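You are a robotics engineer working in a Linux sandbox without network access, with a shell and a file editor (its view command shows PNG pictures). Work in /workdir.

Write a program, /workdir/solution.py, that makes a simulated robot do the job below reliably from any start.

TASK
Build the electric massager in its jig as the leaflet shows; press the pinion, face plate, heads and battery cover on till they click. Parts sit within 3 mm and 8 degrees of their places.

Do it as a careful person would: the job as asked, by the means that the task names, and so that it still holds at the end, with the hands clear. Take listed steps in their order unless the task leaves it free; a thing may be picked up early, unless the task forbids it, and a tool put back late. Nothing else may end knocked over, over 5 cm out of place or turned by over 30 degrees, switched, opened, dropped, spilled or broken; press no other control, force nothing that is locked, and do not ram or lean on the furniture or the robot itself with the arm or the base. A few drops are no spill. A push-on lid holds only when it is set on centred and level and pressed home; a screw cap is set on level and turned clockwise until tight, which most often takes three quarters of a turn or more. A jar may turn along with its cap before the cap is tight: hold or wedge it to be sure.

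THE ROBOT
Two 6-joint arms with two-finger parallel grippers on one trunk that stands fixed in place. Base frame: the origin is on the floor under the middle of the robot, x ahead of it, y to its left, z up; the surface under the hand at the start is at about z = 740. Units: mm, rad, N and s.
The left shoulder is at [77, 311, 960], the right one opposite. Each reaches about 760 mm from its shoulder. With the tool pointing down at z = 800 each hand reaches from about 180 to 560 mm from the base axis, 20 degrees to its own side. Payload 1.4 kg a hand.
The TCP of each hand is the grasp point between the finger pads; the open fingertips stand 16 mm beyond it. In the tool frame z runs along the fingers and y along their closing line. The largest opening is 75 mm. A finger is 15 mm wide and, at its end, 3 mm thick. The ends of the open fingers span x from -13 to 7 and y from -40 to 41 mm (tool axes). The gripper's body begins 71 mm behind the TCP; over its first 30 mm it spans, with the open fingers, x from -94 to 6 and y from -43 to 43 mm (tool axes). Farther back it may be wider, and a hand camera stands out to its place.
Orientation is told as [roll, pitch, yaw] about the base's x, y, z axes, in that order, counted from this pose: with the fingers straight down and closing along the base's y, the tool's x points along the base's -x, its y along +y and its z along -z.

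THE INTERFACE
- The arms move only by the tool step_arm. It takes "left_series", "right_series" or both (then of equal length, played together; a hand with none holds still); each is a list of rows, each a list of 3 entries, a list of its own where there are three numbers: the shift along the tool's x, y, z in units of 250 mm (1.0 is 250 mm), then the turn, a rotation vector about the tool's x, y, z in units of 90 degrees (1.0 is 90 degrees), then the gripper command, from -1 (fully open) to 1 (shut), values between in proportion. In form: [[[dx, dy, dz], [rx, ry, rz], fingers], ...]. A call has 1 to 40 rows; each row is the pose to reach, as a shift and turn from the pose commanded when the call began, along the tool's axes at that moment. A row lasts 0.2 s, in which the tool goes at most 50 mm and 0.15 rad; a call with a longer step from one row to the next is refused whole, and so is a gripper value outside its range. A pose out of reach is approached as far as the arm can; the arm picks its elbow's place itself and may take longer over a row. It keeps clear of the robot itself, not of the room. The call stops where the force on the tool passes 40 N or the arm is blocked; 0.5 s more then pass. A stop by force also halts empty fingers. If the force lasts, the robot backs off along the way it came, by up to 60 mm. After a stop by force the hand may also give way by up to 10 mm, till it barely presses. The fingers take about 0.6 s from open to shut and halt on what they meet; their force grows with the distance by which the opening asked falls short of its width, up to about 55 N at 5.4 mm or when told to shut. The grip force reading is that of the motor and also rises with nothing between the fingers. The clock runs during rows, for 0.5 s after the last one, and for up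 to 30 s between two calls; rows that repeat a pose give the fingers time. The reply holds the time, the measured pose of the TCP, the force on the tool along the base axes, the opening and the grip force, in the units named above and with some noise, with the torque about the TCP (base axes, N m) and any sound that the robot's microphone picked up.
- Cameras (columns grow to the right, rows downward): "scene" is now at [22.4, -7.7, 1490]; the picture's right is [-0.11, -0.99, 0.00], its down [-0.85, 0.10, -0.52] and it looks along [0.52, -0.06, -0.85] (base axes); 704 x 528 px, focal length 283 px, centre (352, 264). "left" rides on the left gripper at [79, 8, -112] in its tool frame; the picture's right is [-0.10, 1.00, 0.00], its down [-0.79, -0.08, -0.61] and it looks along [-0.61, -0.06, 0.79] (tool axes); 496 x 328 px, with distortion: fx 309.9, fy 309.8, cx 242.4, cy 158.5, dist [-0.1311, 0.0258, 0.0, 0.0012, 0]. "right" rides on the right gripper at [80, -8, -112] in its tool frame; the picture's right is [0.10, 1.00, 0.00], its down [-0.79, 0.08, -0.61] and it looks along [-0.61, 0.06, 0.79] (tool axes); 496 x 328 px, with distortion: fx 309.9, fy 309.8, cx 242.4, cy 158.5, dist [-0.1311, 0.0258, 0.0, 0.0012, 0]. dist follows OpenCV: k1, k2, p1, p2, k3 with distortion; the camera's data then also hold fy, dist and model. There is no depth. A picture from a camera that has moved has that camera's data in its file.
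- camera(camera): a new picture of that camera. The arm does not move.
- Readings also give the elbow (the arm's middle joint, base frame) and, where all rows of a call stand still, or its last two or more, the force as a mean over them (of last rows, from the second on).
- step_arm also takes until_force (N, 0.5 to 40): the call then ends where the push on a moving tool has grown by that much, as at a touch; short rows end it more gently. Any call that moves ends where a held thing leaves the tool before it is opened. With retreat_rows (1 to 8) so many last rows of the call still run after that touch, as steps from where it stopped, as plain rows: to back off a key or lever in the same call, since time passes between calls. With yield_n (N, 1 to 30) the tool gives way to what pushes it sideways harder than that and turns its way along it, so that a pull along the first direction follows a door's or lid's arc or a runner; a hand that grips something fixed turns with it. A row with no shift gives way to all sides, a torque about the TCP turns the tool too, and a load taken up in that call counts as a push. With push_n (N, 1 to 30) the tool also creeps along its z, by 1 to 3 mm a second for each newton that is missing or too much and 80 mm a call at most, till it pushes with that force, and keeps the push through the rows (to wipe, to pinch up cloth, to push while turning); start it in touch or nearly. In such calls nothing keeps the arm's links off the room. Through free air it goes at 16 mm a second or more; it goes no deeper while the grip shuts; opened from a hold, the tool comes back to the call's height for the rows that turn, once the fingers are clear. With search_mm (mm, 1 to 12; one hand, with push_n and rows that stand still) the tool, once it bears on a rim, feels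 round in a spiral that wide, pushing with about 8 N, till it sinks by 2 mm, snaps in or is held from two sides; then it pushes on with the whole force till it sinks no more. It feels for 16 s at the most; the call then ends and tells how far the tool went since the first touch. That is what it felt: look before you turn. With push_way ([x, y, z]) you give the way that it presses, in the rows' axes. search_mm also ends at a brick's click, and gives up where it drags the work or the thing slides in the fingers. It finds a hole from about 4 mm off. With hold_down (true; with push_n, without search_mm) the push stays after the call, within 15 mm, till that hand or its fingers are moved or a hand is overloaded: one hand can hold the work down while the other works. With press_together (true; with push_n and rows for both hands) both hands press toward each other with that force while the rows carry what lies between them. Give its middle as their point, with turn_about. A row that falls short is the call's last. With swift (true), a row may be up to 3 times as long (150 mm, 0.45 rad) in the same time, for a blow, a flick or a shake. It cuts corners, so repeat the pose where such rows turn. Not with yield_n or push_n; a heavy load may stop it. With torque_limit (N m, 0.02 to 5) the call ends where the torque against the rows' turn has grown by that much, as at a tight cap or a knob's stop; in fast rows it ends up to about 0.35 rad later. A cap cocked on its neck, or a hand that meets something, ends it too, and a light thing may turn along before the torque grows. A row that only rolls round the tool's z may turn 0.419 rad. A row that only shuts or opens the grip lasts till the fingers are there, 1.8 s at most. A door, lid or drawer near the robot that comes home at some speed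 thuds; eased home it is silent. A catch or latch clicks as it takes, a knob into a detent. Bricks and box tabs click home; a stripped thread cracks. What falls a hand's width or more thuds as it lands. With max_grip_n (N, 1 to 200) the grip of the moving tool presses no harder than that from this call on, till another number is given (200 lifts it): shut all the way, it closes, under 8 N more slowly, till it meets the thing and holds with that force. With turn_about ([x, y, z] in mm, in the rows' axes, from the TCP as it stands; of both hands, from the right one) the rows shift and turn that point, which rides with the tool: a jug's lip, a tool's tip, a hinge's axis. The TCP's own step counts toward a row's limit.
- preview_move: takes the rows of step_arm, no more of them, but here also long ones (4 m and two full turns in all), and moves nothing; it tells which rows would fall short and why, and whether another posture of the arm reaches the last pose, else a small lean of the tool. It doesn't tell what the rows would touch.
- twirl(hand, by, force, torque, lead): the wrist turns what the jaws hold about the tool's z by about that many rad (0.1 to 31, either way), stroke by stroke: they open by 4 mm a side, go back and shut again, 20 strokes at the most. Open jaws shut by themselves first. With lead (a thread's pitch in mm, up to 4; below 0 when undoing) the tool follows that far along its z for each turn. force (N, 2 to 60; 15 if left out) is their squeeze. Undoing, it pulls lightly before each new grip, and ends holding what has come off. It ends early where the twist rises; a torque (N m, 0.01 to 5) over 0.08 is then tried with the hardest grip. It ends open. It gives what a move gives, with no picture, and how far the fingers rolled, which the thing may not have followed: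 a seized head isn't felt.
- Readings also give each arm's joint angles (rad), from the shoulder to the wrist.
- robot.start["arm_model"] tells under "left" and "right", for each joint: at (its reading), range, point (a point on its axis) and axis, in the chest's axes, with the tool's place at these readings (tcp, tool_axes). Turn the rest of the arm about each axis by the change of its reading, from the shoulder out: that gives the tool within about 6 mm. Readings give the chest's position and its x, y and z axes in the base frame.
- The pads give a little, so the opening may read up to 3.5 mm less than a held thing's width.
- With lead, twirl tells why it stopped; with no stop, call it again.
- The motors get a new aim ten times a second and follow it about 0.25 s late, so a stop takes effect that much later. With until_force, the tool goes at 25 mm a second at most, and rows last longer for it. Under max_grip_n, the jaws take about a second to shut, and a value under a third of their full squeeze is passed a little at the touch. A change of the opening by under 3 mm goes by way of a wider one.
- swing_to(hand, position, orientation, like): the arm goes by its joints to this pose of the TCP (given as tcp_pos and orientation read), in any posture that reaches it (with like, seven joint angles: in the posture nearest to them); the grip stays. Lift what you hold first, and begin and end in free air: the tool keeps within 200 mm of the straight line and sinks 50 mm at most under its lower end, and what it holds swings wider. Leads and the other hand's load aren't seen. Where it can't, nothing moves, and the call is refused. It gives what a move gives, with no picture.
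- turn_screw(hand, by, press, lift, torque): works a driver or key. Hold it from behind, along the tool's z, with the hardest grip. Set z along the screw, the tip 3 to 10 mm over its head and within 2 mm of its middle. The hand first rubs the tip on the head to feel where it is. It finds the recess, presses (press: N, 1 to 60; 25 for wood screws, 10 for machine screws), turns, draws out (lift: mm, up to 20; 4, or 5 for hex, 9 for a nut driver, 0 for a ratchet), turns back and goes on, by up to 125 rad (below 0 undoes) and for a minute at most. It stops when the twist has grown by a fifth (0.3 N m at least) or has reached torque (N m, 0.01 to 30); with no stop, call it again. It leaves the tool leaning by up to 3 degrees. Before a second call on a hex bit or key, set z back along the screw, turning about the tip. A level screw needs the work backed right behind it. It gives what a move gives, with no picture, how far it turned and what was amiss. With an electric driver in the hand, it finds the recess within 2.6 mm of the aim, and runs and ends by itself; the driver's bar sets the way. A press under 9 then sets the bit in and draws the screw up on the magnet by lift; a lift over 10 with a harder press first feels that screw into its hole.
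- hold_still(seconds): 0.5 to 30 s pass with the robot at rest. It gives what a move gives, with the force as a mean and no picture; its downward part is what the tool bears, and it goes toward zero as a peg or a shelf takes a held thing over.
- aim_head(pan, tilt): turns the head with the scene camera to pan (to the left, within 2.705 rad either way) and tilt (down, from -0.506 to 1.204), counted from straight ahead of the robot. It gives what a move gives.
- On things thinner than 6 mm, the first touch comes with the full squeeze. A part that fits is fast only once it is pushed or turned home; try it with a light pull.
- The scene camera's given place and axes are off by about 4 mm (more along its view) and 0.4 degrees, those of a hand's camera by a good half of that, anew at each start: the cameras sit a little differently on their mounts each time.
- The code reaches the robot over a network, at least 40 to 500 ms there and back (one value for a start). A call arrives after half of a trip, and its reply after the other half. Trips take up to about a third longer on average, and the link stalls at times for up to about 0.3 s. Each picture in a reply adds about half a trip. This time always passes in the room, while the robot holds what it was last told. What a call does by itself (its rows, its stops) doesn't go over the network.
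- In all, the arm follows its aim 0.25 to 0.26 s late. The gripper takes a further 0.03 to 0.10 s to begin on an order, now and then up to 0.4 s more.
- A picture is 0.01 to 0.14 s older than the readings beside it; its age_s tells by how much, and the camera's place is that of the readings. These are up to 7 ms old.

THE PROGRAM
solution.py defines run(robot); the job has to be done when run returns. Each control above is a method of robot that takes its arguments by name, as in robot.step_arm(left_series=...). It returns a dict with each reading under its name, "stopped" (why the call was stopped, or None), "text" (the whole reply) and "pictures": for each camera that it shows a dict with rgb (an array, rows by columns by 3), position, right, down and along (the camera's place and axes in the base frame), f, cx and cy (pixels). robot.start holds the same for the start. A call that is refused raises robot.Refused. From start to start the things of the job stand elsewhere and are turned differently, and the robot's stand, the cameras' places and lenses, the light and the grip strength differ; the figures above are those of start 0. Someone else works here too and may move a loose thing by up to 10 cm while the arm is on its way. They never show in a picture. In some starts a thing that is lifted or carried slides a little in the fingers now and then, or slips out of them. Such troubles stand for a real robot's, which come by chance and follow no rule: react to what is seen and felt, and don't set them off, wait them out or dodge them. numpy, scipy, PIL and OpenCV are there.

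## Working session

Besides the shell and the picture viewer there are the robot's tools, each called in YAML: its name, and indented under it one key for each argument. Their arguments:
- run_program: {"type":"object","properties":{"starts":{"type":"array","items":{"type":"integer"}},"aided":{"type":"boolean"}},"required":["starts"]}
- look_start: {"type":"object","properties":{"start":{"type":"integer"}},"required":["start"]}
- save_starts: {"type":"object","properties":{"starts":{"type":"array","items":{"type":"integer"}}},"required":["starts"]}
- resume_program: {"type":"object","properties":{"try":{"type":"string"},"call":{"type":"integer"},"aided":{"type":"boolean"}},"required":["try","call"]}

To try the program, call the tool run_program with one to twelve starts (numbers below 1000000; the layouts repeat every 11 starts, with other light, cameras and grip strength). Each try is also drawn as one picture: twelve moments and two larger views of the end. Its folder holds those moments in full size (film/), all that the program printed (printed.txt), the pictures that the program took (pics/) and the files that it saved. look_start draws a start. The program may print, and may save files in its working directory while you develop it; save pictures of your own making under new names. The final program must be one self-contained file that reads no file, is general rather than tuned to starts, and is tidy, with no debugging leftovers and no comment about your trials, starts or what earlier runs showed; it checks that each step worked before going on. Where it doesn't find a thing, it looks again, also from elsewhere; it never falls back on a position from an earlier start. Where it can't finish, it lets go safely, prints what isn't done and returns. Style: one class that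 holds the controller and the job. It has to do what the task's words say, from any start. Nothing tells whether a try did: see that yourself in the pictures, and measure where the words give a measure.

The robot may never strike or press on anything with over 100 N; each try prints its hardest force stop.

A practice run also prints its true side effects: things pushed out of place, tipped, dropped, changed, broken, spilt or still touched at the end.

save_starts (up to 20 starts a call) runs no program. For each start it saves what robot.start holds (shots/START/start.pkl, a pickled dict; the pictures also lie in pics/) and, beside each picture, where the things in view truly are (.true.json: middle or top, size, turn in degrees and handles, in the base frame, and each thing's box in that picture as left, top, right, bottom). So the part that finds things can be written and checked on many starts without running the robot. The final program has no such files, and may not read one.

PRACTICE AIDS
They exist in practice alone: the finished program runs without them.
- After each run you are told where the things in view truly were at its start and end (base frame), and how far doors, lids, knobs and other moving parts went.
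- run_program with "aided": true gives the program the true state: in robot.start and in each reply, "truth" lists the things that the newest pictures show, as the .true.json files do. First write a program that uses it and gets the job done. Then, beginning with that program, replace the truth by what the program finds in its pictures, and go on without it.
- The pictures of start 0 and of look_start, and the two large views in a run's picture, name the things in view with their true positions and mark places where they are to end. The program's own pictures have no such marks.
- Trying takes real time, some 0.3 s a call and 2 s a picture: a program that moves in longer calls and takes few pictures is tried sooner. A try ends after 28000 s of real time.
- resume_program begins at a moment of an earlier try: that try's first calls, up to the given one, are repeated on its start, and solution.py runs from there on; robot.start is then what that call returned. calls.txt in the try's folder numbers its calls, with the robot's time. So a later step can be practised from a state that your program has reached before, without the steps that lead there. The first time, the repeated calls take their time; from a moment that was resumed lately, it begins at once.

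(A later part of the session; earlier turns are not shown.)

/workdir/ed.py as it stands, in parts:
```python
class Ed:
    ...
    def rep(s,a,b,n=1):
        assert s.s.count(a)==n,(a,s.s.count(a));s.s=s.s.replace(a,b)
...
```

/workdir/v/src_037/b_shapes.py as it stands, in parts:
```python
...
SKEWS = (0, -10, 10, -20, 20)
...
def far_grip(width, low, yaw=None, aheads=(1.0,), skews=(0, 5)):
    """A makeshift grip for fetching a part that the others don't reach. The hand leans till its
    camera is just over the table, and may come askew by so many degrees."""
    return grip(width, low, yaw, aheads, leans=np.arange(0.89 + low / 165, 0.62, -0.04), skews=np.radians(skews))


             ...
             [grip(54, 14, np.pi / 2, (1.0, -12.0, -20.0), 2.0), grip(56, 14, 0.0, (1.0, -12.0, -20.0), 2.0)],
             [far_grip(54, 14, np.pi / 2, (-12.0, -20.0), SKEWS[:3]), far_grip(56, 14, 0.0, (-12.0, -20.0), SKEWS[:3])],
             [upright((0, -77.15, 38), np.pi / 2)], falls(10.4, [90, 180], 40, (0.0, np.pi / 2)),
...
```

```bash
cd /workdir && sed -n 560,850p src/e_job.py
```

```text
            pull = trust @ np.r_[-left.errors, -right.errors, level.T @ difference(self.jig_from_scene, self.jig)]
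            for sighting in self.sightings:
                arm = sighting.arm
                seen = true_tool(arm, sighting.angles) @ arm.mount @ sighting.in_camera
                rates = np.zeros((6, 45))
                first = 21 * (arm is right)
                rates[:, first:first + 21], rates[:, 42:] = error_rates(arm, sighting.angles, seen[:3, 3]), -level
                miss = difference(self.jig, seen)
                weight = np.linalg.inv(floor + np.linalg.inv(sighting.information + 1e-6 * np.eye(6)))
                if len(self.sightings) > 4 and sighting is not self.sightings[-1]:
                    weight = weight / (1 + miss @ weight @ miss / 60)
                trust, pull = trust + rates.T @ weight @ rates, pull + rates.T @ weight @ miss
            step = np.linalg.solve(trust, pull)
            left.errors, right.errors = left.errors + step[:21], right.errors + step[21:42]
            self.jig = nudged(self.jig, level @ step[42:])

    # ------------------------------------------------------------ planning

    def room(self, points, but=None):
        """How far the points are from the table and all that stands on it, up to 30 mm."""
        least = min(30.0, points[:, 2].min() - TABLE + 3)
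        for frame, solids in self.bodies(but, bulk=True):
            local = carry(inverse(frame), points)
            local = local[clearance(local, [bounds_of(solids)]) < least]
            if len(local):
                least = min(least, clearance(local, solids).min())
        return least

    def hand_room(self, arm, tool, gap, but):
        """The room round the hand at this frame and on its way down to it."""
        fingers, body = carry(tool, finger_points(gap)), carry(tool, body_points(arm.mount))
        fingers = np.vstack([fingers, fingers[::3] + 8 * Z, fingers[1::3] + 25 * Z])
        return min(self.room(fingers, but), self.room(body, but) / 2)

    def jig_shown(self, arm, tool, gap, thing, seat):
        """How many samples of the jig's edges the camera sees while the tool holds the thing just over its seat."""
        above = pose(Z * (thing.part.clear + 3))
        seen, whole, _ = self.jig_in(self.imagined_view(arm, above @ tool, gap, [(above @ seat, thing.part.shape.solids, 2.0)]))
        return visible_edges(seen, whole, self.jig)[1].sum()

    def recalled(self, measure, arm, tool, gap, thing, *more):
        """What the measure gives for the hand at this frame, worked out once for each plan."""
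        key = (measure.__name__, arm.side, gap, id(thing), *tool[:3].round(2).ravel())
        if key not in self.measured:
            self.measured[key] = measure(arm, tool, gap, thing, *more)
        return self.measured[key]

    def reach_ease(self, arm, tools):
        """How well the arm gets to these frames from above."""
        return np.minimum(ease_of(arm, tools), 3 * ease_of(arm, raised(tools, HOVER_HEIGHT)) + 0.5)

    def appeal(self, arm, tools, weight):
        """How good it is for the arm to take or leave a part at these frames of the tool."""
        lean, ease = np.pi - tilt_of(tools), self.reach_ease(arm, tools)
        result = weight * np.sqrt(ease.clip(0)) - 0.3 * np.abs(lean - 0.4) - 4 * np.maximum(lean - 0.55, 0) ** 2
        for tool in self.tried:
            result -= 0.3 * (np.linalg.norm((tools - tool)[..., :3, :] * [100, 100, 100, 0.5], axis=(-2, -1)) < 40)
        return np.where((ease > 0) & (lean < 1.04), result, -np.inf)

    def best_transfer(self, thing, source, goals, holds, seated=False):
        """The best way to take a thing with one of the holds from the source to one of the goals, or None."""
        grasps = np.vstack([hold.frames for hold in holds])
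        owners = [hold for hold in holds for _ in hold.frames]
        costs = np.concatenate([hold.costs + seated * hold.risk for hold in holds])
        tilts = tilt_of(goals)[:, None]
        costs = costs + (tilts - tilts.min()) / (np.ptp(tilts) + 0.01) - (not seated)
        hopes = np.array([self.appeal(arm, source @ grasps, 1) + self.appeal(arm, goals[:, None] @ grasps, 1 + seated) - costs
                          for arm in self.arms])
        best = None
        for index in np.argsort(-hopes, axis=None)[:np.isfinite(hopes).sum()]:
            which, end, number = np.unravel_index(index, hopes.shape)
            arm, hold, grasp, merit = self.arms[which], owners[number], grasps[number], hopes[which, end, number]
            if best and best.merit >= merit - 0.02:
                break
            at_source = self.recalled(self.hand_room, arm, source @ grasp, hold.width + PICK_PLAY, thing)
            if at_source <= 0:
                continue
            at_goal = self.recalled(self.hand_room, arm, raised(goals[end] @ grasp, 1), hold.width + RELEASE_PLAYS[-1], thing)
            if at_goal <= 0.5:
                continue
            merit -= 0.3 * (max(0, 4 - at_goal) + max(0, 3 - at_source))
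            if seated:
                shown = self.recalled(self.jig_shown, arm, goals[end] @ grasp, hold.width, thing, goals[end])
                merit -= max(0, 155 - shown) / 40
            if best is None or merit > best.merit:
                best = Record(arm=arm, thing=thing, seated=seated, hold=hold, grasp=grasp,
                              source=source, goal=goals[end], merit=merit)
                self.trace(vars(best).update(lean=np.pi - tilt_of(np.array([source, goals[end]]) @ grasp), room=(at_source, at_goal), shown=seated and self.jig_shown(arm, goals[end] @ grasp, hold.width, thing, goals[end])), when=False)
        return best

    def best_move(self, thing, source, goal, seated=False, far=False):
        """The best way to take a thing from the source to the goal, or to a frame as good as that; or None."""
        part = thing.part
        if is_tipped(source):
            return self.best_transfer(thing, source, goal[None], [waist_grip(part, spin) for _, spin in stances(part, source)])
        source = upright(source[:3, 3], yaw_of(source) if part.symmetry else 0.0)
        goal = upright(goal[:3, 3], yaw_of(goal) if part.symmetry else 0.0)
        goals = spun(goal, np.arange(0, 6.2, part.symmetry or YAWS[1]))
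        return self.best_transfer(thing, source, goals, part.far_grips if far else part.grips, seated)

    def best_turn(self, thing, source):
        """The best way to stand a fallen thing up, or to lay it on its side if it is upside down; or None."""
        part, plans = thing.part, []
        place, side = carry(source, Z * part.fallen.waist), part.fallen.tilts[0]
        for tilt, spin in stances(part, source):
            tilts = np.linspace(0, part.fallen.rights_itself, 6) if tilt < side + 0.5 else side + np.radians([0, 6, 12])
            goals = np.array([resting(part, place, heading, tilt, spin) for heading in YAWS[::2] for tilt in tilts])
            plans.append(self.best_transfer(thing, source, goals, [waist_grip(part, spin)]))
        return max(filter(None, plans), key=lambda plan: plan.merit, default=None)

    def best_step(self, thing, source, seat):
        return self.best_turn(thing, source) if is_tipped(source) else self.best_move(thing, source, seat, True)

    def free_spots(self, thing):
        """Places amid where things have lain, with room to set this one down, and that room."""
        outline = ConvexHull(self.on_table + [self.jig[:2, 3] + [-150, side] for side in (-150, 150)]).equations
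        spots = table_grid((250, -700), (650, 700), 20.0).reshape(-1, 3)
        spots = spots[(spots[:, :2] @ outline[:, :2].T + outline[:, 2]).max(1) < 0]
        gaps = [clearance(carry(inverse(frame), spots + 4 * Z), solids) for frame, solids in self.bodies(thing, True)]
        free = np.min(gaps, 0) - thing.part.radius
        return spots[free > 12], free[free > 12]

    def best_relay(self, thing, seat, far=False):
        """The best way to set a thing down where it can be gripped well for its seat, or None.
        Its far grips are tried only if the others won't do."""
        spots, free = self.free_spots(thing)
        bases = [self.nearest_arm(frame).base for frame in (thing.frame, seat)]
        stretch = sum(np.abs(np.linalg.norm((spots - base)[:, :2], axis=1) - 440) for base in bases)
        cost = stretch - 4 * np.minimum(free, 70) + np.maximum(0, 200 - np.linalg.norm(spots - self.jig[:3, 3], axis=1))
        yaws = YAWS[::3] if is_tipped(thing.frame) else YAWS[:18:2] if thing.part.symmetry == np.pi else (0.0,)
        best = None
            if not np.isfinite(cost).any() or (best and (best.merit > GOOD_MERIT or tried > 3)):
                break
            spot = spots[np.argmin(cost)]
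            cost[np.linalg.norm(spots - spot, axis=1) < 70] = np.inf
            for yaw in yaws:
                middle = settled(thing.part, upright(spot, yaw) @ pose(-thing.frame[:3, 3]) @ thing.frame)
                first = self.best_move(thing, thing.frame, middle, far=far)
                second = first and self.best_step(thing, middle, seat)
                if second:
                    first.merit = second.merit + 0.1 * (first.merit - 3)
                    best = first if not best or first.merit > best.merit else best
        return best if best or far or is_tipped(thing.frame) else self.best_relay(thing, seat, True)

    def best_plan(self, part, seat):
        """How to get one of the loose parts of this kind to the seat, or nearer to it; or None."""
        self.measured = {}
        for thing in self.loose(part):
            if not is_on_table(thing):
                return self.best_relay(thing, seat)
        plans = [self.best_step(thing, thing.frame, seat) for thing in self.loose(part)]
        best = max(filter(None, plans), key=lambda plan: plan.merit, default=None)
        if best and (best.merit > GOOD_MERIT or best.thing.relays > 1):
            return best
        for thing in self.loose(part):
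            relay = self.best_relay(thing, seat)
            if relay and (not best or relay.merit > best.merit + 0.35):
                return relay
        return best

    def clearing_plan(self, thing):
        """How to move the nearest neighbour of a thing that can't be gripped out of the way; or None."""
        others = [other for other in self.things if other is not thing and not other.seated]
        others.sort(key=lambda other: apart(other.frame, thing.frame) + 60 * other.relays)
        for other in others[:2]:
            plan = self.best_relay(other, self.jig @ other.part.seats[0])
            if plan:
                return plan
        return None

    def best_touch(self, thing, points):
        """An arm, and the tool's axes with which its shut fingertips get to all the points; or None."""
        swings, leans = np.radians(np.arange(-40, 41, 10)), np.radians(np.arange(20, 61, 5))
        ways, options = list(itertools.product(swings, leans, (0, -0.5, 0.5, -1, 1))), []
        for arm in self.arms:
            heading = np.arctan2(*(points[0] - arm.base)[1::-1])
            axes = [leaning(heading + swing, lean) @ turn(Z * roll) for swing, lean, roll in ways]
            ease = np.min([self.reach_ease(arm, np.array([touching(point, own) for own in axes])) for point in points], 0)
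            options += [(np.sqrt(value) - 0.5 * lean - 0.2 * abs(roll) - 0.2 * abs(swing), arm, own)
                        for value, own, (swing, lean, roll) in zip(ease, axes, ways) if value > 0]
        for _, arm, axes in sorted(options, key=lambda option: -option[0]):
            if all(self.hand_room(arm, touching(point, axes), 0.0, thing) > 2 for point in points):
                return arm, axes
        return None

    # ------------------------------------------------------------ picking

    def grasp_at(self, plan):
        """The tool's frame for the planned grasp on the thing as it now stands."""
        frame, middle = turned_like(plan.thing.frame, plan.source, plan.thing.part.symmetry), Z * plan.hold.low
        moved = upright(carry(frame, middle), yaw_of(frame @ inverse(plan.source))) @ pose(-carry(plan.source, middle))
        return moved @ plan.source @ plan.grasp

    def pick(self, plan):
        arm, hold, thing, part = plan.arm, plan.hold, plan.thing, plan.thing.part
        self.trace("PLAN", part.name, plan.seated, arm.side, hold.width, np.degrees(plan.lean), plan.shown, plan.room, plan.merit, plan.source[:2, 3], plan.goal[:2, 3], np.degrees(tilt_of(np.array([plan.source, plan.goal]))))
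        hover = max(TABLE + HOVER_HEIGHT, carry(thing.frame, part.outline)[:, 2].max() + 9)
        self.go(arm, raised(self.grasp_at(plan), hover - self.underside(arm, self.grasp_at(plan))), hold.width + PICK_PLAY)
        view = self.look(arm)
        self.keep_in_sight(thing, view, 14 if is_on_table(thing) else 5)
        self.take_stock(view, thing.frame[:3, 3], 110, thing)
        if apart(thing.frame, plan.source) > 20 or turn_between(thing.frame, plan.source, part.symmetry) > 0.4:
            thing.doubts += 1
            if thing.doubts > 2:
                self.forget(thing)
            raise Setback(f"the {part.name} doesn't lie as it was thought to")
        if self.hand_room(arm, self.grasp_at(plan), hold.width + PICK_PLAY, thing) < -2:
            raise Setback(f"there is no room to grip the {part.name}")
        for allowance in (1.0, 1.3, 1.6, 1.9, 2.2):
            if ease_of(arm, self.grasp_at(plan)) < -0.08:
                raise Setback(f"the {part.name} is out of reach for this grasp")
            self.descend(arm, self.grasp_at(plan))
            view = self.look(arm)
            self.keep_in_sight(thing, view, 5)
            miss = difference(self.grasp_at(plan), view.tool)
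            across = miss[:3] @ view.tool[:3, 1]
            self.trace("grasp miss", miss)
            along = np.linalg.norm(miss[:2] - across * view.tool[:2, 1])
            error = max(abs(across) / 2, abs(miss[2]) / hold.leeway, along / (1.4 * hold.leeway))
            if error < allowance or (allowance > 1 and np.linalg.norm(miss[:3]) > 9):
                break
        if np.linalg.norm(miss[:3]) > 6:
            raise Setback(f"the hand doesn't get to the {part.name}")
        self.set_gap(arm, 0.0)
        self.trace("gripped", arm.gap, self.reply[arm.side + "_grasp_force"])
        misfit = abs(arm.gap + PAD_GIVE - hold.width)
        if part is COVER and 1.1 < misfit < 3 and not thing.turned:
            thing.frame, thing.turned = thing.frame @ upright(0 * Z, np.pi / 2), True
            raise Setback("the cover lies the other way round")
        if misfit > 2.5 + 2 * is_tipped(thing.frame):
            raise Setback(f"the {part.name} isn't gripped well")
        thing.in_tool = thing.as_gripped = squared_up(inverse(view.tool) @ thing.frame, hold)
        thing.width, thing.refuge = arm.gap, self.grasp_at(plan) if is_on_table(thing) else plan.goal @ plan.grasp
        arm.held = thing

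    def set_down(self, arm, goal):
        """Stands the held thing on the table, with the tool about at the goal."""
        thing = arm.held
        self.travel(arm, raised(goal, HOVER_HEIGHT))
        self.descend(arm, raised(goal, TABLE + 4 - self.underside(arm, goal)))
        for _ in range(5):
            before = self.tool(arm)[2, 3]
            self.sink(arm, 5)
            if before - self.tool(arm)[2, 3] < 2 and self.underside(arm, self.tool(arm)) < TABLE + 4:
                break
        thing.frame = settled(thing.part, self.tool(arm) @ thing.in_tool)
        self.trace("set down", (self.tool(arm) @ thing.in_tool)[:3, 3], self.underside(arm, self.tool(arm)), self.reply[arm.side + "_contact_force"])
        self.let_go(arm, thing.width + PICK_PLAY)
        self.keep_in_sight(thing, self.look(arm), 10)

    def draw_in(self, plate):
        """Draws the face plate nearer, with the shut fingertips hooked in one of its holes."""
        centre = plate.frame[:3, 3]
        inward = unit((self.nearest_arm(plate.frame).base - centre) * [1, 1, 0])
        outline = np.vstack([ring(PLATE.radius, z)[:, :3] for z in (4, 20)]) + centre
        pulls = [(length * np.cos(angle) - 10 * abs(angle), turn(Z * angle) @ inward * length)
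                 for angle in np.radians(np.arange(-50, 51, 10)) for length in range(30, 101, 10)
                 if all(self.room(outline + turn(Z * angle) @ inward * way, plate) > 5 for way in range(10, length + 1, 10))]

        def hook():
            return max(carry(plate.frame, np.c_[PINS, [4] * 4]), key=lambda hole: hole @ pull) - 3 * inward

        for _, pull in sorted(pulls, key=lambda option: -option[0])[::4]:
            touch = self.best_touch(plate, [hook() + share * pull for share in (0, 0.5, 1)])
            if touch:
                break
        else:
            raise Setback("the face plate is out of reach")
        arm, axes = touch
        self.trace("DRAG", arm.side, pull, np.degrees(np.arccos(-axes[2, 2])), ease_of(arm, touching(hook(), axes)))
        self.go(arm, raised(touching(hook(), axes), HOVER_HEIGHT), 0.0)
        self.keep_in_sight(plate, self.look(arm), 14)
        for _ in range(3):
            self.descend(arm, raised(touching(hook(), axes), 9))
            view = self.look(arm)
            self.keep_in_sight(plate, view, 5)
            self.trace("hook miss", difference(view.tool, raised(touching(hook(), axes), 9)))
            if np.linalg.norm((carry(view.tool, FINGER_APEX) - hook())[:2]) < 2.5:
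                break
        path = [hook() + pull * share for share in np.r_[0, 0, 0, np.linspace(0, 1, 25)]]
        self.play(arm, angles_to_read(arm, np.array([touching(point, axes) for point in path])), force=5.0)
        self.trace("dragged", carry(self.tool(arm), FINGER_APEX) - path[-1], self.reply[arm.side + "_contact_force"])
        self.let_go(arm, 0.0)
        self.forget(plate)
        self.last_seen = centre + pull

    # ------------------------------------------------------------ placing

    def measure_held(self, arm, least_match):
        """Where the held thing is against the housing, and the direction in which the camera sees it."""
```

```bash
cd /workdir && sed -n 850,1120p src/e_job.py
```

```text
        """Where the held thing is against the housing, and the direction in which the camera sees it."""
        thing, view = arm.held, self.look_at_housing(arm)
        part, seen = thing.part, self.with_things(view, thing)
        prior = view.tool @ thing.as_gripped
        starts = spun(view.tool @ thing.in_tool, tooth_turns(part.shape))
        first = locate(part.shape, seen, starts, 10, held_trust(view.tool, part, 3.0))
        prior = prior @ upright(0 * Z, 0 if part.symmetry == np.pi else yaw_of(inverse(prior) @ first.frame))
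        found = fit(part.shape, [seen], first.frame, prior, held_trust(view.tool, part, 1.0), FINE)
        self.trace("held", first.match, found.match, difference(first.frame, found.frame), difference(found.frame, prior), views=[seen], found=found, form=part.shape)
        if first.match > 1.15 * found.match:
            found = first
            thing.as_gripped = inverse(view.tool) @ found.frame
        if found.match < least_match:
            raise Setback(f"the {part.name} isn't seen in the fingers")
        thing.in_tool = inverse(view.tool) @ found.frame
        return found.frame, unit(carry(found.frame, Z * part.height / 2) - view.frame[:3, 3])

    def insert(self, plan, seat):
        """Brings the held part to its seat. It is lowered again and again, each time by what the
        last landing has taught, till it goes in."""
        arm, thing, part = plan.arm, plan.thing, plan.thing.part
        seat = turned_like(seat, plan.goal @ plan.grasp @ thing.in_tool, part.symmetry)
        above = part.clear + 3
        self.travel(arm, raised(seat, above + 10) @ inverse(thing.in_tool))
        outward = unit((seat[:3, 3] - arm.base) * [1, 1, 0])
        bias, probe, height_errors, swept = -0.7 * outward, np.zeros(3), [], None
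        hovers, tries, latched = 0, 0, self.latched
        while True:
            frame, sight_line = self.measure_held(arm, 0.3 if tries < 2 else 0.37)
            if swept is not None and abs(frame[2, 3] - seat[2, 3] - part.entry) < 3.5:
                height_errors.append(seat[2, 3] + part.entry - frame[2, 3])
            frame = pose(depth_correction(height_errors, sight_line)) @ frame
            seat = turned_like(seat, frame, part.symmetry)
            offset = frame @ inverse(self.tool(arm) @ thing.in_tool)
            miss = (frame[:3, 3] - seat[:3, 3]) * [1, 1, 0]
            self.trace("align", difference(frame, seat), depth_correction(height_errors, sight_line))
            if swept is not None:
                bias = np.clip(bias - 0.6 * (miss - 1.25 * swept - probe), -4, 4)
                self.relax(arm)
            elif hovers == 0 or (hovers < 4 and np.linalg.norm(miss) > 2):
                hovers += 1
                self.descend(arm, inverse(offset) @ raised(seat, above) @ inverse(thing.in_tool))
                continue
            if part.press_at and self.latched > latched:
                break
            if tries == len(PROBES):
                raise Setback(f"the {part.name} won't go in")
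            ahead = unit(sight_line * [1, 1, 0])
            probe = np.array(PROBES[tries]) @ [ahead, np.cross(Z, ahead)]
            goal = inverse(offset) @ pose(bias + probe) @ raised(seat, above) @ inverse(thing.in_tool)
            self.trace("try", bias, probe)
            most_force = 14 + 4 * (tries // 2)
            swept = self.lower(arm, goal, lambda: (offset @ self.tool(arm) @ thing.in_tool - seat)[:3, 3], most_force)
            tries += 1
            if swept is None:
                break
        thing.frame, thing.seated = seat, True

    def lower(self, arm, goal, off_seat, most_force):
        """Lowers the held part from the goal on to its seat and presses it home. Gives None if it
        has gone in, else how far it slid sideways on what it met."""
        if not arm.aim_known:
            self.travel(arm, raised(goal, RUN_UP))
        part, latched = arm.held.part, self.latched
        self.play(arm, self.descent(arm, goal, part.clear + 3 - max(part.entry - 7, -1)))
        landed = off_seat()
        self.trace("lowered", landed, self.reply[arm.side + "_contact_force"])
        if part.inside < landed[2] < part.entry + 3.5:
            self.sink(arm, 4)
            self.trace("urged", off_seat(), self.reply[arm.side + "_contact_force"])
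        swept = (off_seat() - landed) * [1, 1, 0]
        if 1 < off_seat()[2] < part.inside + 0.5 and self.latched == latched:
            self.sink(arm, off_seat()[2] + 2)
            self.trace("home", off_seat(), self.reply[arm.side + "_contact_force"])
        if is_in_pocket(part) and 1 < off_seat()[2] < part.inside + 1:
            self.jiggle(arm)
            self.trace("jiggled", off_seat(), self.reply[arm.side + "_contact_force"])
        below, most, pressed = *part.press, 0
        for force in range(min(6, most), min(most, most_force) + 1, 4):
            if off_seat()[2] < below:
                self.press(arm, pressed := force)
                self.trace("pressed", off_seat(), self.reply[arm.side + "_contact_force"], force)
            if self.latched > latched:
                break
        if not part.press_at:
            return None if off_seat()[2] < 2.0 and np.linalg.norm(off_seat()[:2]) < 4 else swept
        if pressed > 6 and self.latched == latched:
            self.press(arm, 3)
            self.trace("eased", off_seat(), self.reply[arm.side + "_contact_force"])
        return None if self.latched > latched else swept

    def jiggle(self, arm):
        """Slides the held part to and fro along the pads under a light push, so that a side left on a rim drops in."""
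        tool = self.tool(arm)
        shifts = 2.5 * np.sin(np.linspace(0, 2 * np.pi, 13))[:, None] * np.cross(tool[:3, 1], Z)
        self.play(arm, angles_to_read(arm, np.array([pose(shift) @ tool for shift in shifts])), force=3.0)

    def release(self, arm):
        """Lets go of a seated part, opening as wide as its neighbours allow."""
        thing = arm.held
        tool, width = thing.frame @ inverse(thing.in_tool), thing.width + PAD_GIVE
        roomy = (play for play in RELEASE_PLAYS if self.hand_room(arm, tool, round(width + play, 1), thing) > 2)
        play = next(roomy, RELEASE_PLAYS[-1])
        self.trace("release", play)
        self.let_go(arm, width + play)

    def inspect(self, arm, thing):
        """Checks that a part that has no click to show for it rests flat on its seat."""
        seen, form = self.with_things(self.look_at_housing(arm), thing), thing.part.shape
        trust = trust_of(2, 2, 3, 2, 2, 5)
        fits = [locate(form, seen, spun(thing.frame, tooth_turns(form)), 14, trust)]
        if is_in_pocket(thing.part):
            fits += [locate(form, seen, [frame], 14, trust) for frame in perched(thing.part, thing.frame)]
        found = max(fits, key=lambda found: found.match + 0.03 * (found is fits[0]))
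        self.trace("rests at", difference(found.frame, thing.frame), found.match, views=[seen], found=found, form=form)
        off = (found.frame - thing.frame)[:3, 3]
        askew = max(off[2] / 1.8, np.linalg.norm(off[:2]) / 2.6, tilt_of(found.frame) / 0.043)
        if found.match < 0.25 and shown_share(seen, form, thing.frame) > 0.3:
            thing.seated = False
            self.forget(thing)
        elif found.match > 0.4 and askew > 1 + 0.3 * thing.reseats and self.best_move(thing, found.frame, thing.frame):
            thing.frame, thing.seated, thing.reseats = found.frame, False, thing.reseats + 1

    def press_again(self, thing):
        """Presses a seated part with the shut fingertips till it clicks."""
        spots = [carry(thing.frame, np.array(thing.part.press_at) * [1, side, 1]) for side in (1, -1)]
        spot = min(spots, key=lambda spot: spot[0])
        touch = self.best_touch(thing, [spot])
        if touch is None:
            return
        arm, axes = touch
        goal, latched = touching(spot, axes), self.latched
        self.go(arm, raised(goal, 30), 0.0)
        for height in (8, 2):
            offset = self.look_at_housing(arm).tool @ inverse(self.tool(arm))
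            self.descend(arm, inverse(offset) @ raised(goal, height))
        self.sink(arm, 5)
        for force in (3, 6, 9, 12, 15):
            clicked = self.latched > latched
            self.press(arm, force)
            self.trace("tapped", thing.part.name, difference(offset @ self.tool(arm), goal)[:3], self.reply[arm.side + "_contact_force"], force)
            if clicked or np.linalg.norm((offset @ self.tool(arm) - goal)[:3, 3]) > 7:
                break
        self.let_go(arm, 0.0)

    def secure(self, last):
        """Presses the snap-fitted parts again, the likeliest first, while one isn't known to hold."""
        fitted = self.seated(PINION, PLATE, HEAD, COVER)
        suspects = [thing for thing in fitted if thing.part is not PINION or not self.seated(PLATE)]
        suspects.sort(key=lambda thing: (thing is not last, thing.part is not PLATE))
        for thing in suspects + suspects[:2]:
            if self.latched >= len(fitted):
                break
            try:
                self.press_again(thing)
            except Setback as setback:
                self.trace("SETBACK", setback)
                self.recover()
        holds = self.latched >= len(fitted)
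        self.latched = len(fitted)
        return holds

    # ------------------------------------------------------------ the steps

    def recover(self):
        """Gets both hands empty and clear after a setback."""
        for arm in self.arms:
            self.trace("RECOVER", arm, when=arm.held is not None)
            for _ in range(2):
                if arm.held and not arm.held.seated and arm.gap > arm.held.width - 5:
                    with contextlib.suppress(Setback):
                        self.relax(arm)
                        self.set_down(arm, arm.held.refuge)
            if arm.held and not arm.held.seated:
                arm.held.frame = self.tool(arm) @ arm.held.in_tool
                self.dropped.add(arm.held.part.name)
                self.forget(arm.held)
            arm.held = None
            if not arm.parked:
                with contextlib.suppress(Setback):
                    self.let_go(arm, min(FULL_GAP, arm.gap + 6) if arm.asked_gap == 0 else arm.asked_gap)

    def lay_out(self):
        """Moves parts that the finished head would put out of reach."""
        for thing in [thing for part in (HEAD, SWITCH, BATTERY, COVER) for thing in self.loose(part)]:
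            real, spot = self.things, [*(self.jig[:2, 3] - [130, 0]), TABLE + 100]
            self.things = real + [Record(part=HEAD, frame=self.jig @ seat, seated=True) for seat in HEAD.seats]
            self.measured = {}
            shut_in = apart(thing.frame, self.jig) < 200 and not any(
                self.best_move(thing, thing.frame, upright(spot, yaw)) for yaw in (0, 0.8, 1.6, 2.4))
            self.things, self.measured = real, {}
            plan = shut_in and self.best_relay(thing, self.jig @ thing.part.seats[0])
            self.trace("lay out", thing.part.name, bool(plan), when=shut_in)
            if plan:
                try:
                    self.carry_out(plan)
                except Setback as setback:
                    self.trace("SETBACK", setback)
                    self.recover()

    def carry_out(self, plan, seat=None):
        """Takes a thing to its seat or to another place on the table, and notes how far it got."""
        self.tried.append(plan.source @ plan.grasp)
        self.pick(plan)
        self.tried[-1] = plan.goal @ plan.grasp
        if plan.seated:
            self.insert(plan, seat)
            self.release(plan.arm)
            if not plan.thing.part.press_at:
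                self.inspect(plan.arm, plan.thing)
        else:
            plan.thing.relays += 1
            self.set_down(plan.arm, plan.goal @ plan.grasp)

    def install(self, part, seat):
        """Gets a part of this kind on to the seat, with another grasp after each setback. Gives the part, or None."""
        self.tried = []
        for _ in range(24):
            try:
                if not self.search(lambda: self.loose(part), self.last_seen, 90, part):
                    return None
                plan = self.best_plan(part, seat)
                if plan:
                    self.carry_out(plan, seat)
                else:
                    self.make_way(self.loose(part)[0])
            except Setback as setback:
                self.trace("SETBACK", setback)
                self.recover()
            if self.on_seat(part, seat):
                break
        return self.on_seat(part, seat)

    def make_way(self, thing):
        """Tries to make a thing that can't be gripped easier to get at."""
        if thing.part is PLATE and np.linalg.norm((thing.frame[:3, 3] - self.nearest_arm(thing.frame).base)[:2]) > 600:
            return self.draw_in(thing)
        plan = self.clearing_plan(thing)
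        return self.carry_out(plan) if plan else self.forget(thing)

    def prepare(self):
        """Finds the jig, learns the arms' errors and finds the parts. Tells whether the work can begin."""
        for arm in self.arms:
            with contextlib.suppress(Setback):
                self.park(arm)
        if not self.find_jig() or not all(self.calibrate(arm) for arm in self.arms):
            return False
        self.search(lambda: all(len(self.loose(part)) >= len(part.seats) for part in LEAFLET_ORDER), self.jig[:3, 3], 400)
        self.trace("found", len(self.things), len(self.leaflet))
        self.lay_out()
        return True

    def assemble(self):
        """Goes through the leaflet's steps. Gives what is amiss in the end."""
        faults = []
        for step in self.steps_left():
            thing = self.install(*step)
            if not thing:
                break
            if not self.secure(thing):
                faults.append(f"a click is missing after the {thing.part.name}")
        return faults + [f"a {part.name} isn't fitted" for part, _ in self.steps_left()]

    def build(self):
        faults = self.assemble() if self.prepare() else ["the jig can't be seen well enough, so nothing is fitted"]
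        for arm in self.arms:
            with contextlib.suppress(Setback):
                self.park(arm)
        print("Not done: " + "; ".join(faults) + "." if faults else "The massager is built.")
```

```bash
cd /workdir && python3 - <<'EOF'
from ed import Ed
with Ed('b_shapes.py') as e:
    e.rep("[far_grip(54, 14, np.pi / 2, (-12.0, -20.0), SKEWS[:3]), far_grip(56, 14, 0.0, (-12.0, -20.0), SKEWS[:3])]",
          "[far_grip(54, 14, np.pi / 2, (-14.0,), SKEWS[:3]), far_grip(56, 14, 0.0, (-14.0,), SKEWS[:3])]")
EOF
cat build.py; cat stub.sh; python3 build.py && wc solution.py && grep -n "trace" solution.py | head; python3 -m pyflakes solution.py 2>&1 | head; python3 -c "import ast;ast.parse(open('solution.py').read())"; head -40 solution.py; tail -20 solution.py
```

```text
"""python3 build.py [out] : joins src/*.py into one file without the traces"""
import ast,glob,re,sys
DOC='''"""Builds the electric massager in its jig.

The head's camera finds the jig. Each arm then looks at the jig from several postures to learn its
own errors, and the hand cameras find the parts by fitting their outlines. Every part is gripped,
measured in the fingers against the housing, and lowered on to its seat; snap fits are pressed
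till they are heard to click. Units: mm, rad, N.
"""

'''
TAIL='''

def run(robot):
    MassagerBuilder(robot).build()
'''
text=DOC+''.join(open(f).read() for f in sorted(glob.glob('/workdir/src/*.py')))+TAIL
lines=text.split('\n');drop=set()
for node in ast.walk(ast.parse(text)):
    if isinstance(node,ast.Expr) and isinstance(node.value,ast.Call) and isinstance(node.value.func,ast.Attribute) and node.value.func.attr=='trace':
        drop|=set(range(node.lineno-1,node.end_lineno))
    if isinstance(node,ast.FunctionDef) and node.name=='trace':
        drop|=set(range(node.lineno-1,node.end_lineno+1))
text='\n'.join(l for i,l in enumerate(lines) if i not in drop)
text=re.sub(r'except Setback as setback:\n(?![^\n]*setback)','except Setback:\n',text)
compile(text,'solution.py','exec');assert 'trace' not in text
open(sys.argv[1] if len(sys.argv)>1 else '/workdir/solution.py','w').write(text)
print(len(text.split('\n')),'lines; longest',max(map(len,text.split('\n'))))
#!/bin/bash
# dev stub; starts 1000..1999 drop parts on purpose, 2000..2999 leave parts askew
cat > /workdir/solution.py <<'EOT'
import sys,os
sys.path.insert(0,'/workdir')
import devwrap
def run(robot):
    n=int(os.getcwd().split('start')[-1])
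    if 1000<=n<2000:
        devwrap.Dropper.kinds=[('motor','gear','head','battery'),('pinion','gear','switch','battery cover'),('motor','pinion','head','battery cover'),('face plate','switch','battery','head')][n%4]
        devwrap.go(robot,devwrap.Dropper)
    elif 2000<=n<3000: devwrap.go(robot,devwrap.Askew)
    elif 3000<=n<4000: devwrap.go(robot,devwrap.Pocket)
    elif 4000<=n<5000: devwrap.go(robot,devwrap.Far)
    else: devwrap.go(robot)
EOT
2249 lines; longest 130
  2248  14535 117642 solution.py
python3.13: No module named pyflakes
"""Builds the electric massager in its jig.

The head's camera finds the jig. Each arm then looks at the jig from several postures to learn its
own errors, and the hand cameras find the parts by fitting their outlines. Every part is gripped,
measured in the fingers against the housing, and lowered on to its seat; snap fits are pressed
till they are heard to click. Units: mm, rad, N.
"""

import contextlib
import functools
import itertools
from types import SimpleNamespace as Record

import cv2
import numpy as np
from scipy.linalg import block_diag
from scipy.spatial import ConvexHull, KDTree
from scipy.spatial.transform import Rotation

# ---------------------------------------------------------------- poses (4x4, mm)

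X, Y, Z = np.eye(3)


def turn(vector):
    return cv2.Rodrigues(np.asarray(vector, float))[0]


def rotvec(matrix):
    return Rotation.from_matrix(matrix[:3, :3]).as_rotvec()


def pose(position=(0, 0, 0), rotation=np.eye(3)):
    result = np.eye(4)
    result[:3, :3], result[:3, 3] = rotation, position
    return result


def upright(position, yaw=0.0):
    return pose(position, turn(Z * yaw))
        """Goes through the leaflet's steps. Gives what is amiss in the end."""
        faults = []
        for step in self.steps_left():
            thing = self.install(*step)
            if not thing:
                break
            if not self.secure(thing):
                faults.append(f"a click is missing after the {thing.part.name}")
        return faults + [f"a {part.name} isn't fitted" for part, _ in self.steps_left()]

    def build(self):
        faults = self.assemble() if self.prepare() else ["the jig can't be seen well enough, so nothing is fitted"]
        for arm in self.arms:
            with contextlib.suppress(Setback):
                self.park(arm)
        print("Not done: " + "; ".join(faults) + "." if faults else "The massager is built.")


def run(robot):
    MassagerBuilder(robot).build()
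```

```bash
cd /workdir && cp solution.py v/final_038.py && rm -rf v/src_038 && cp -r src v/src_038
```

```text
(no output)
```

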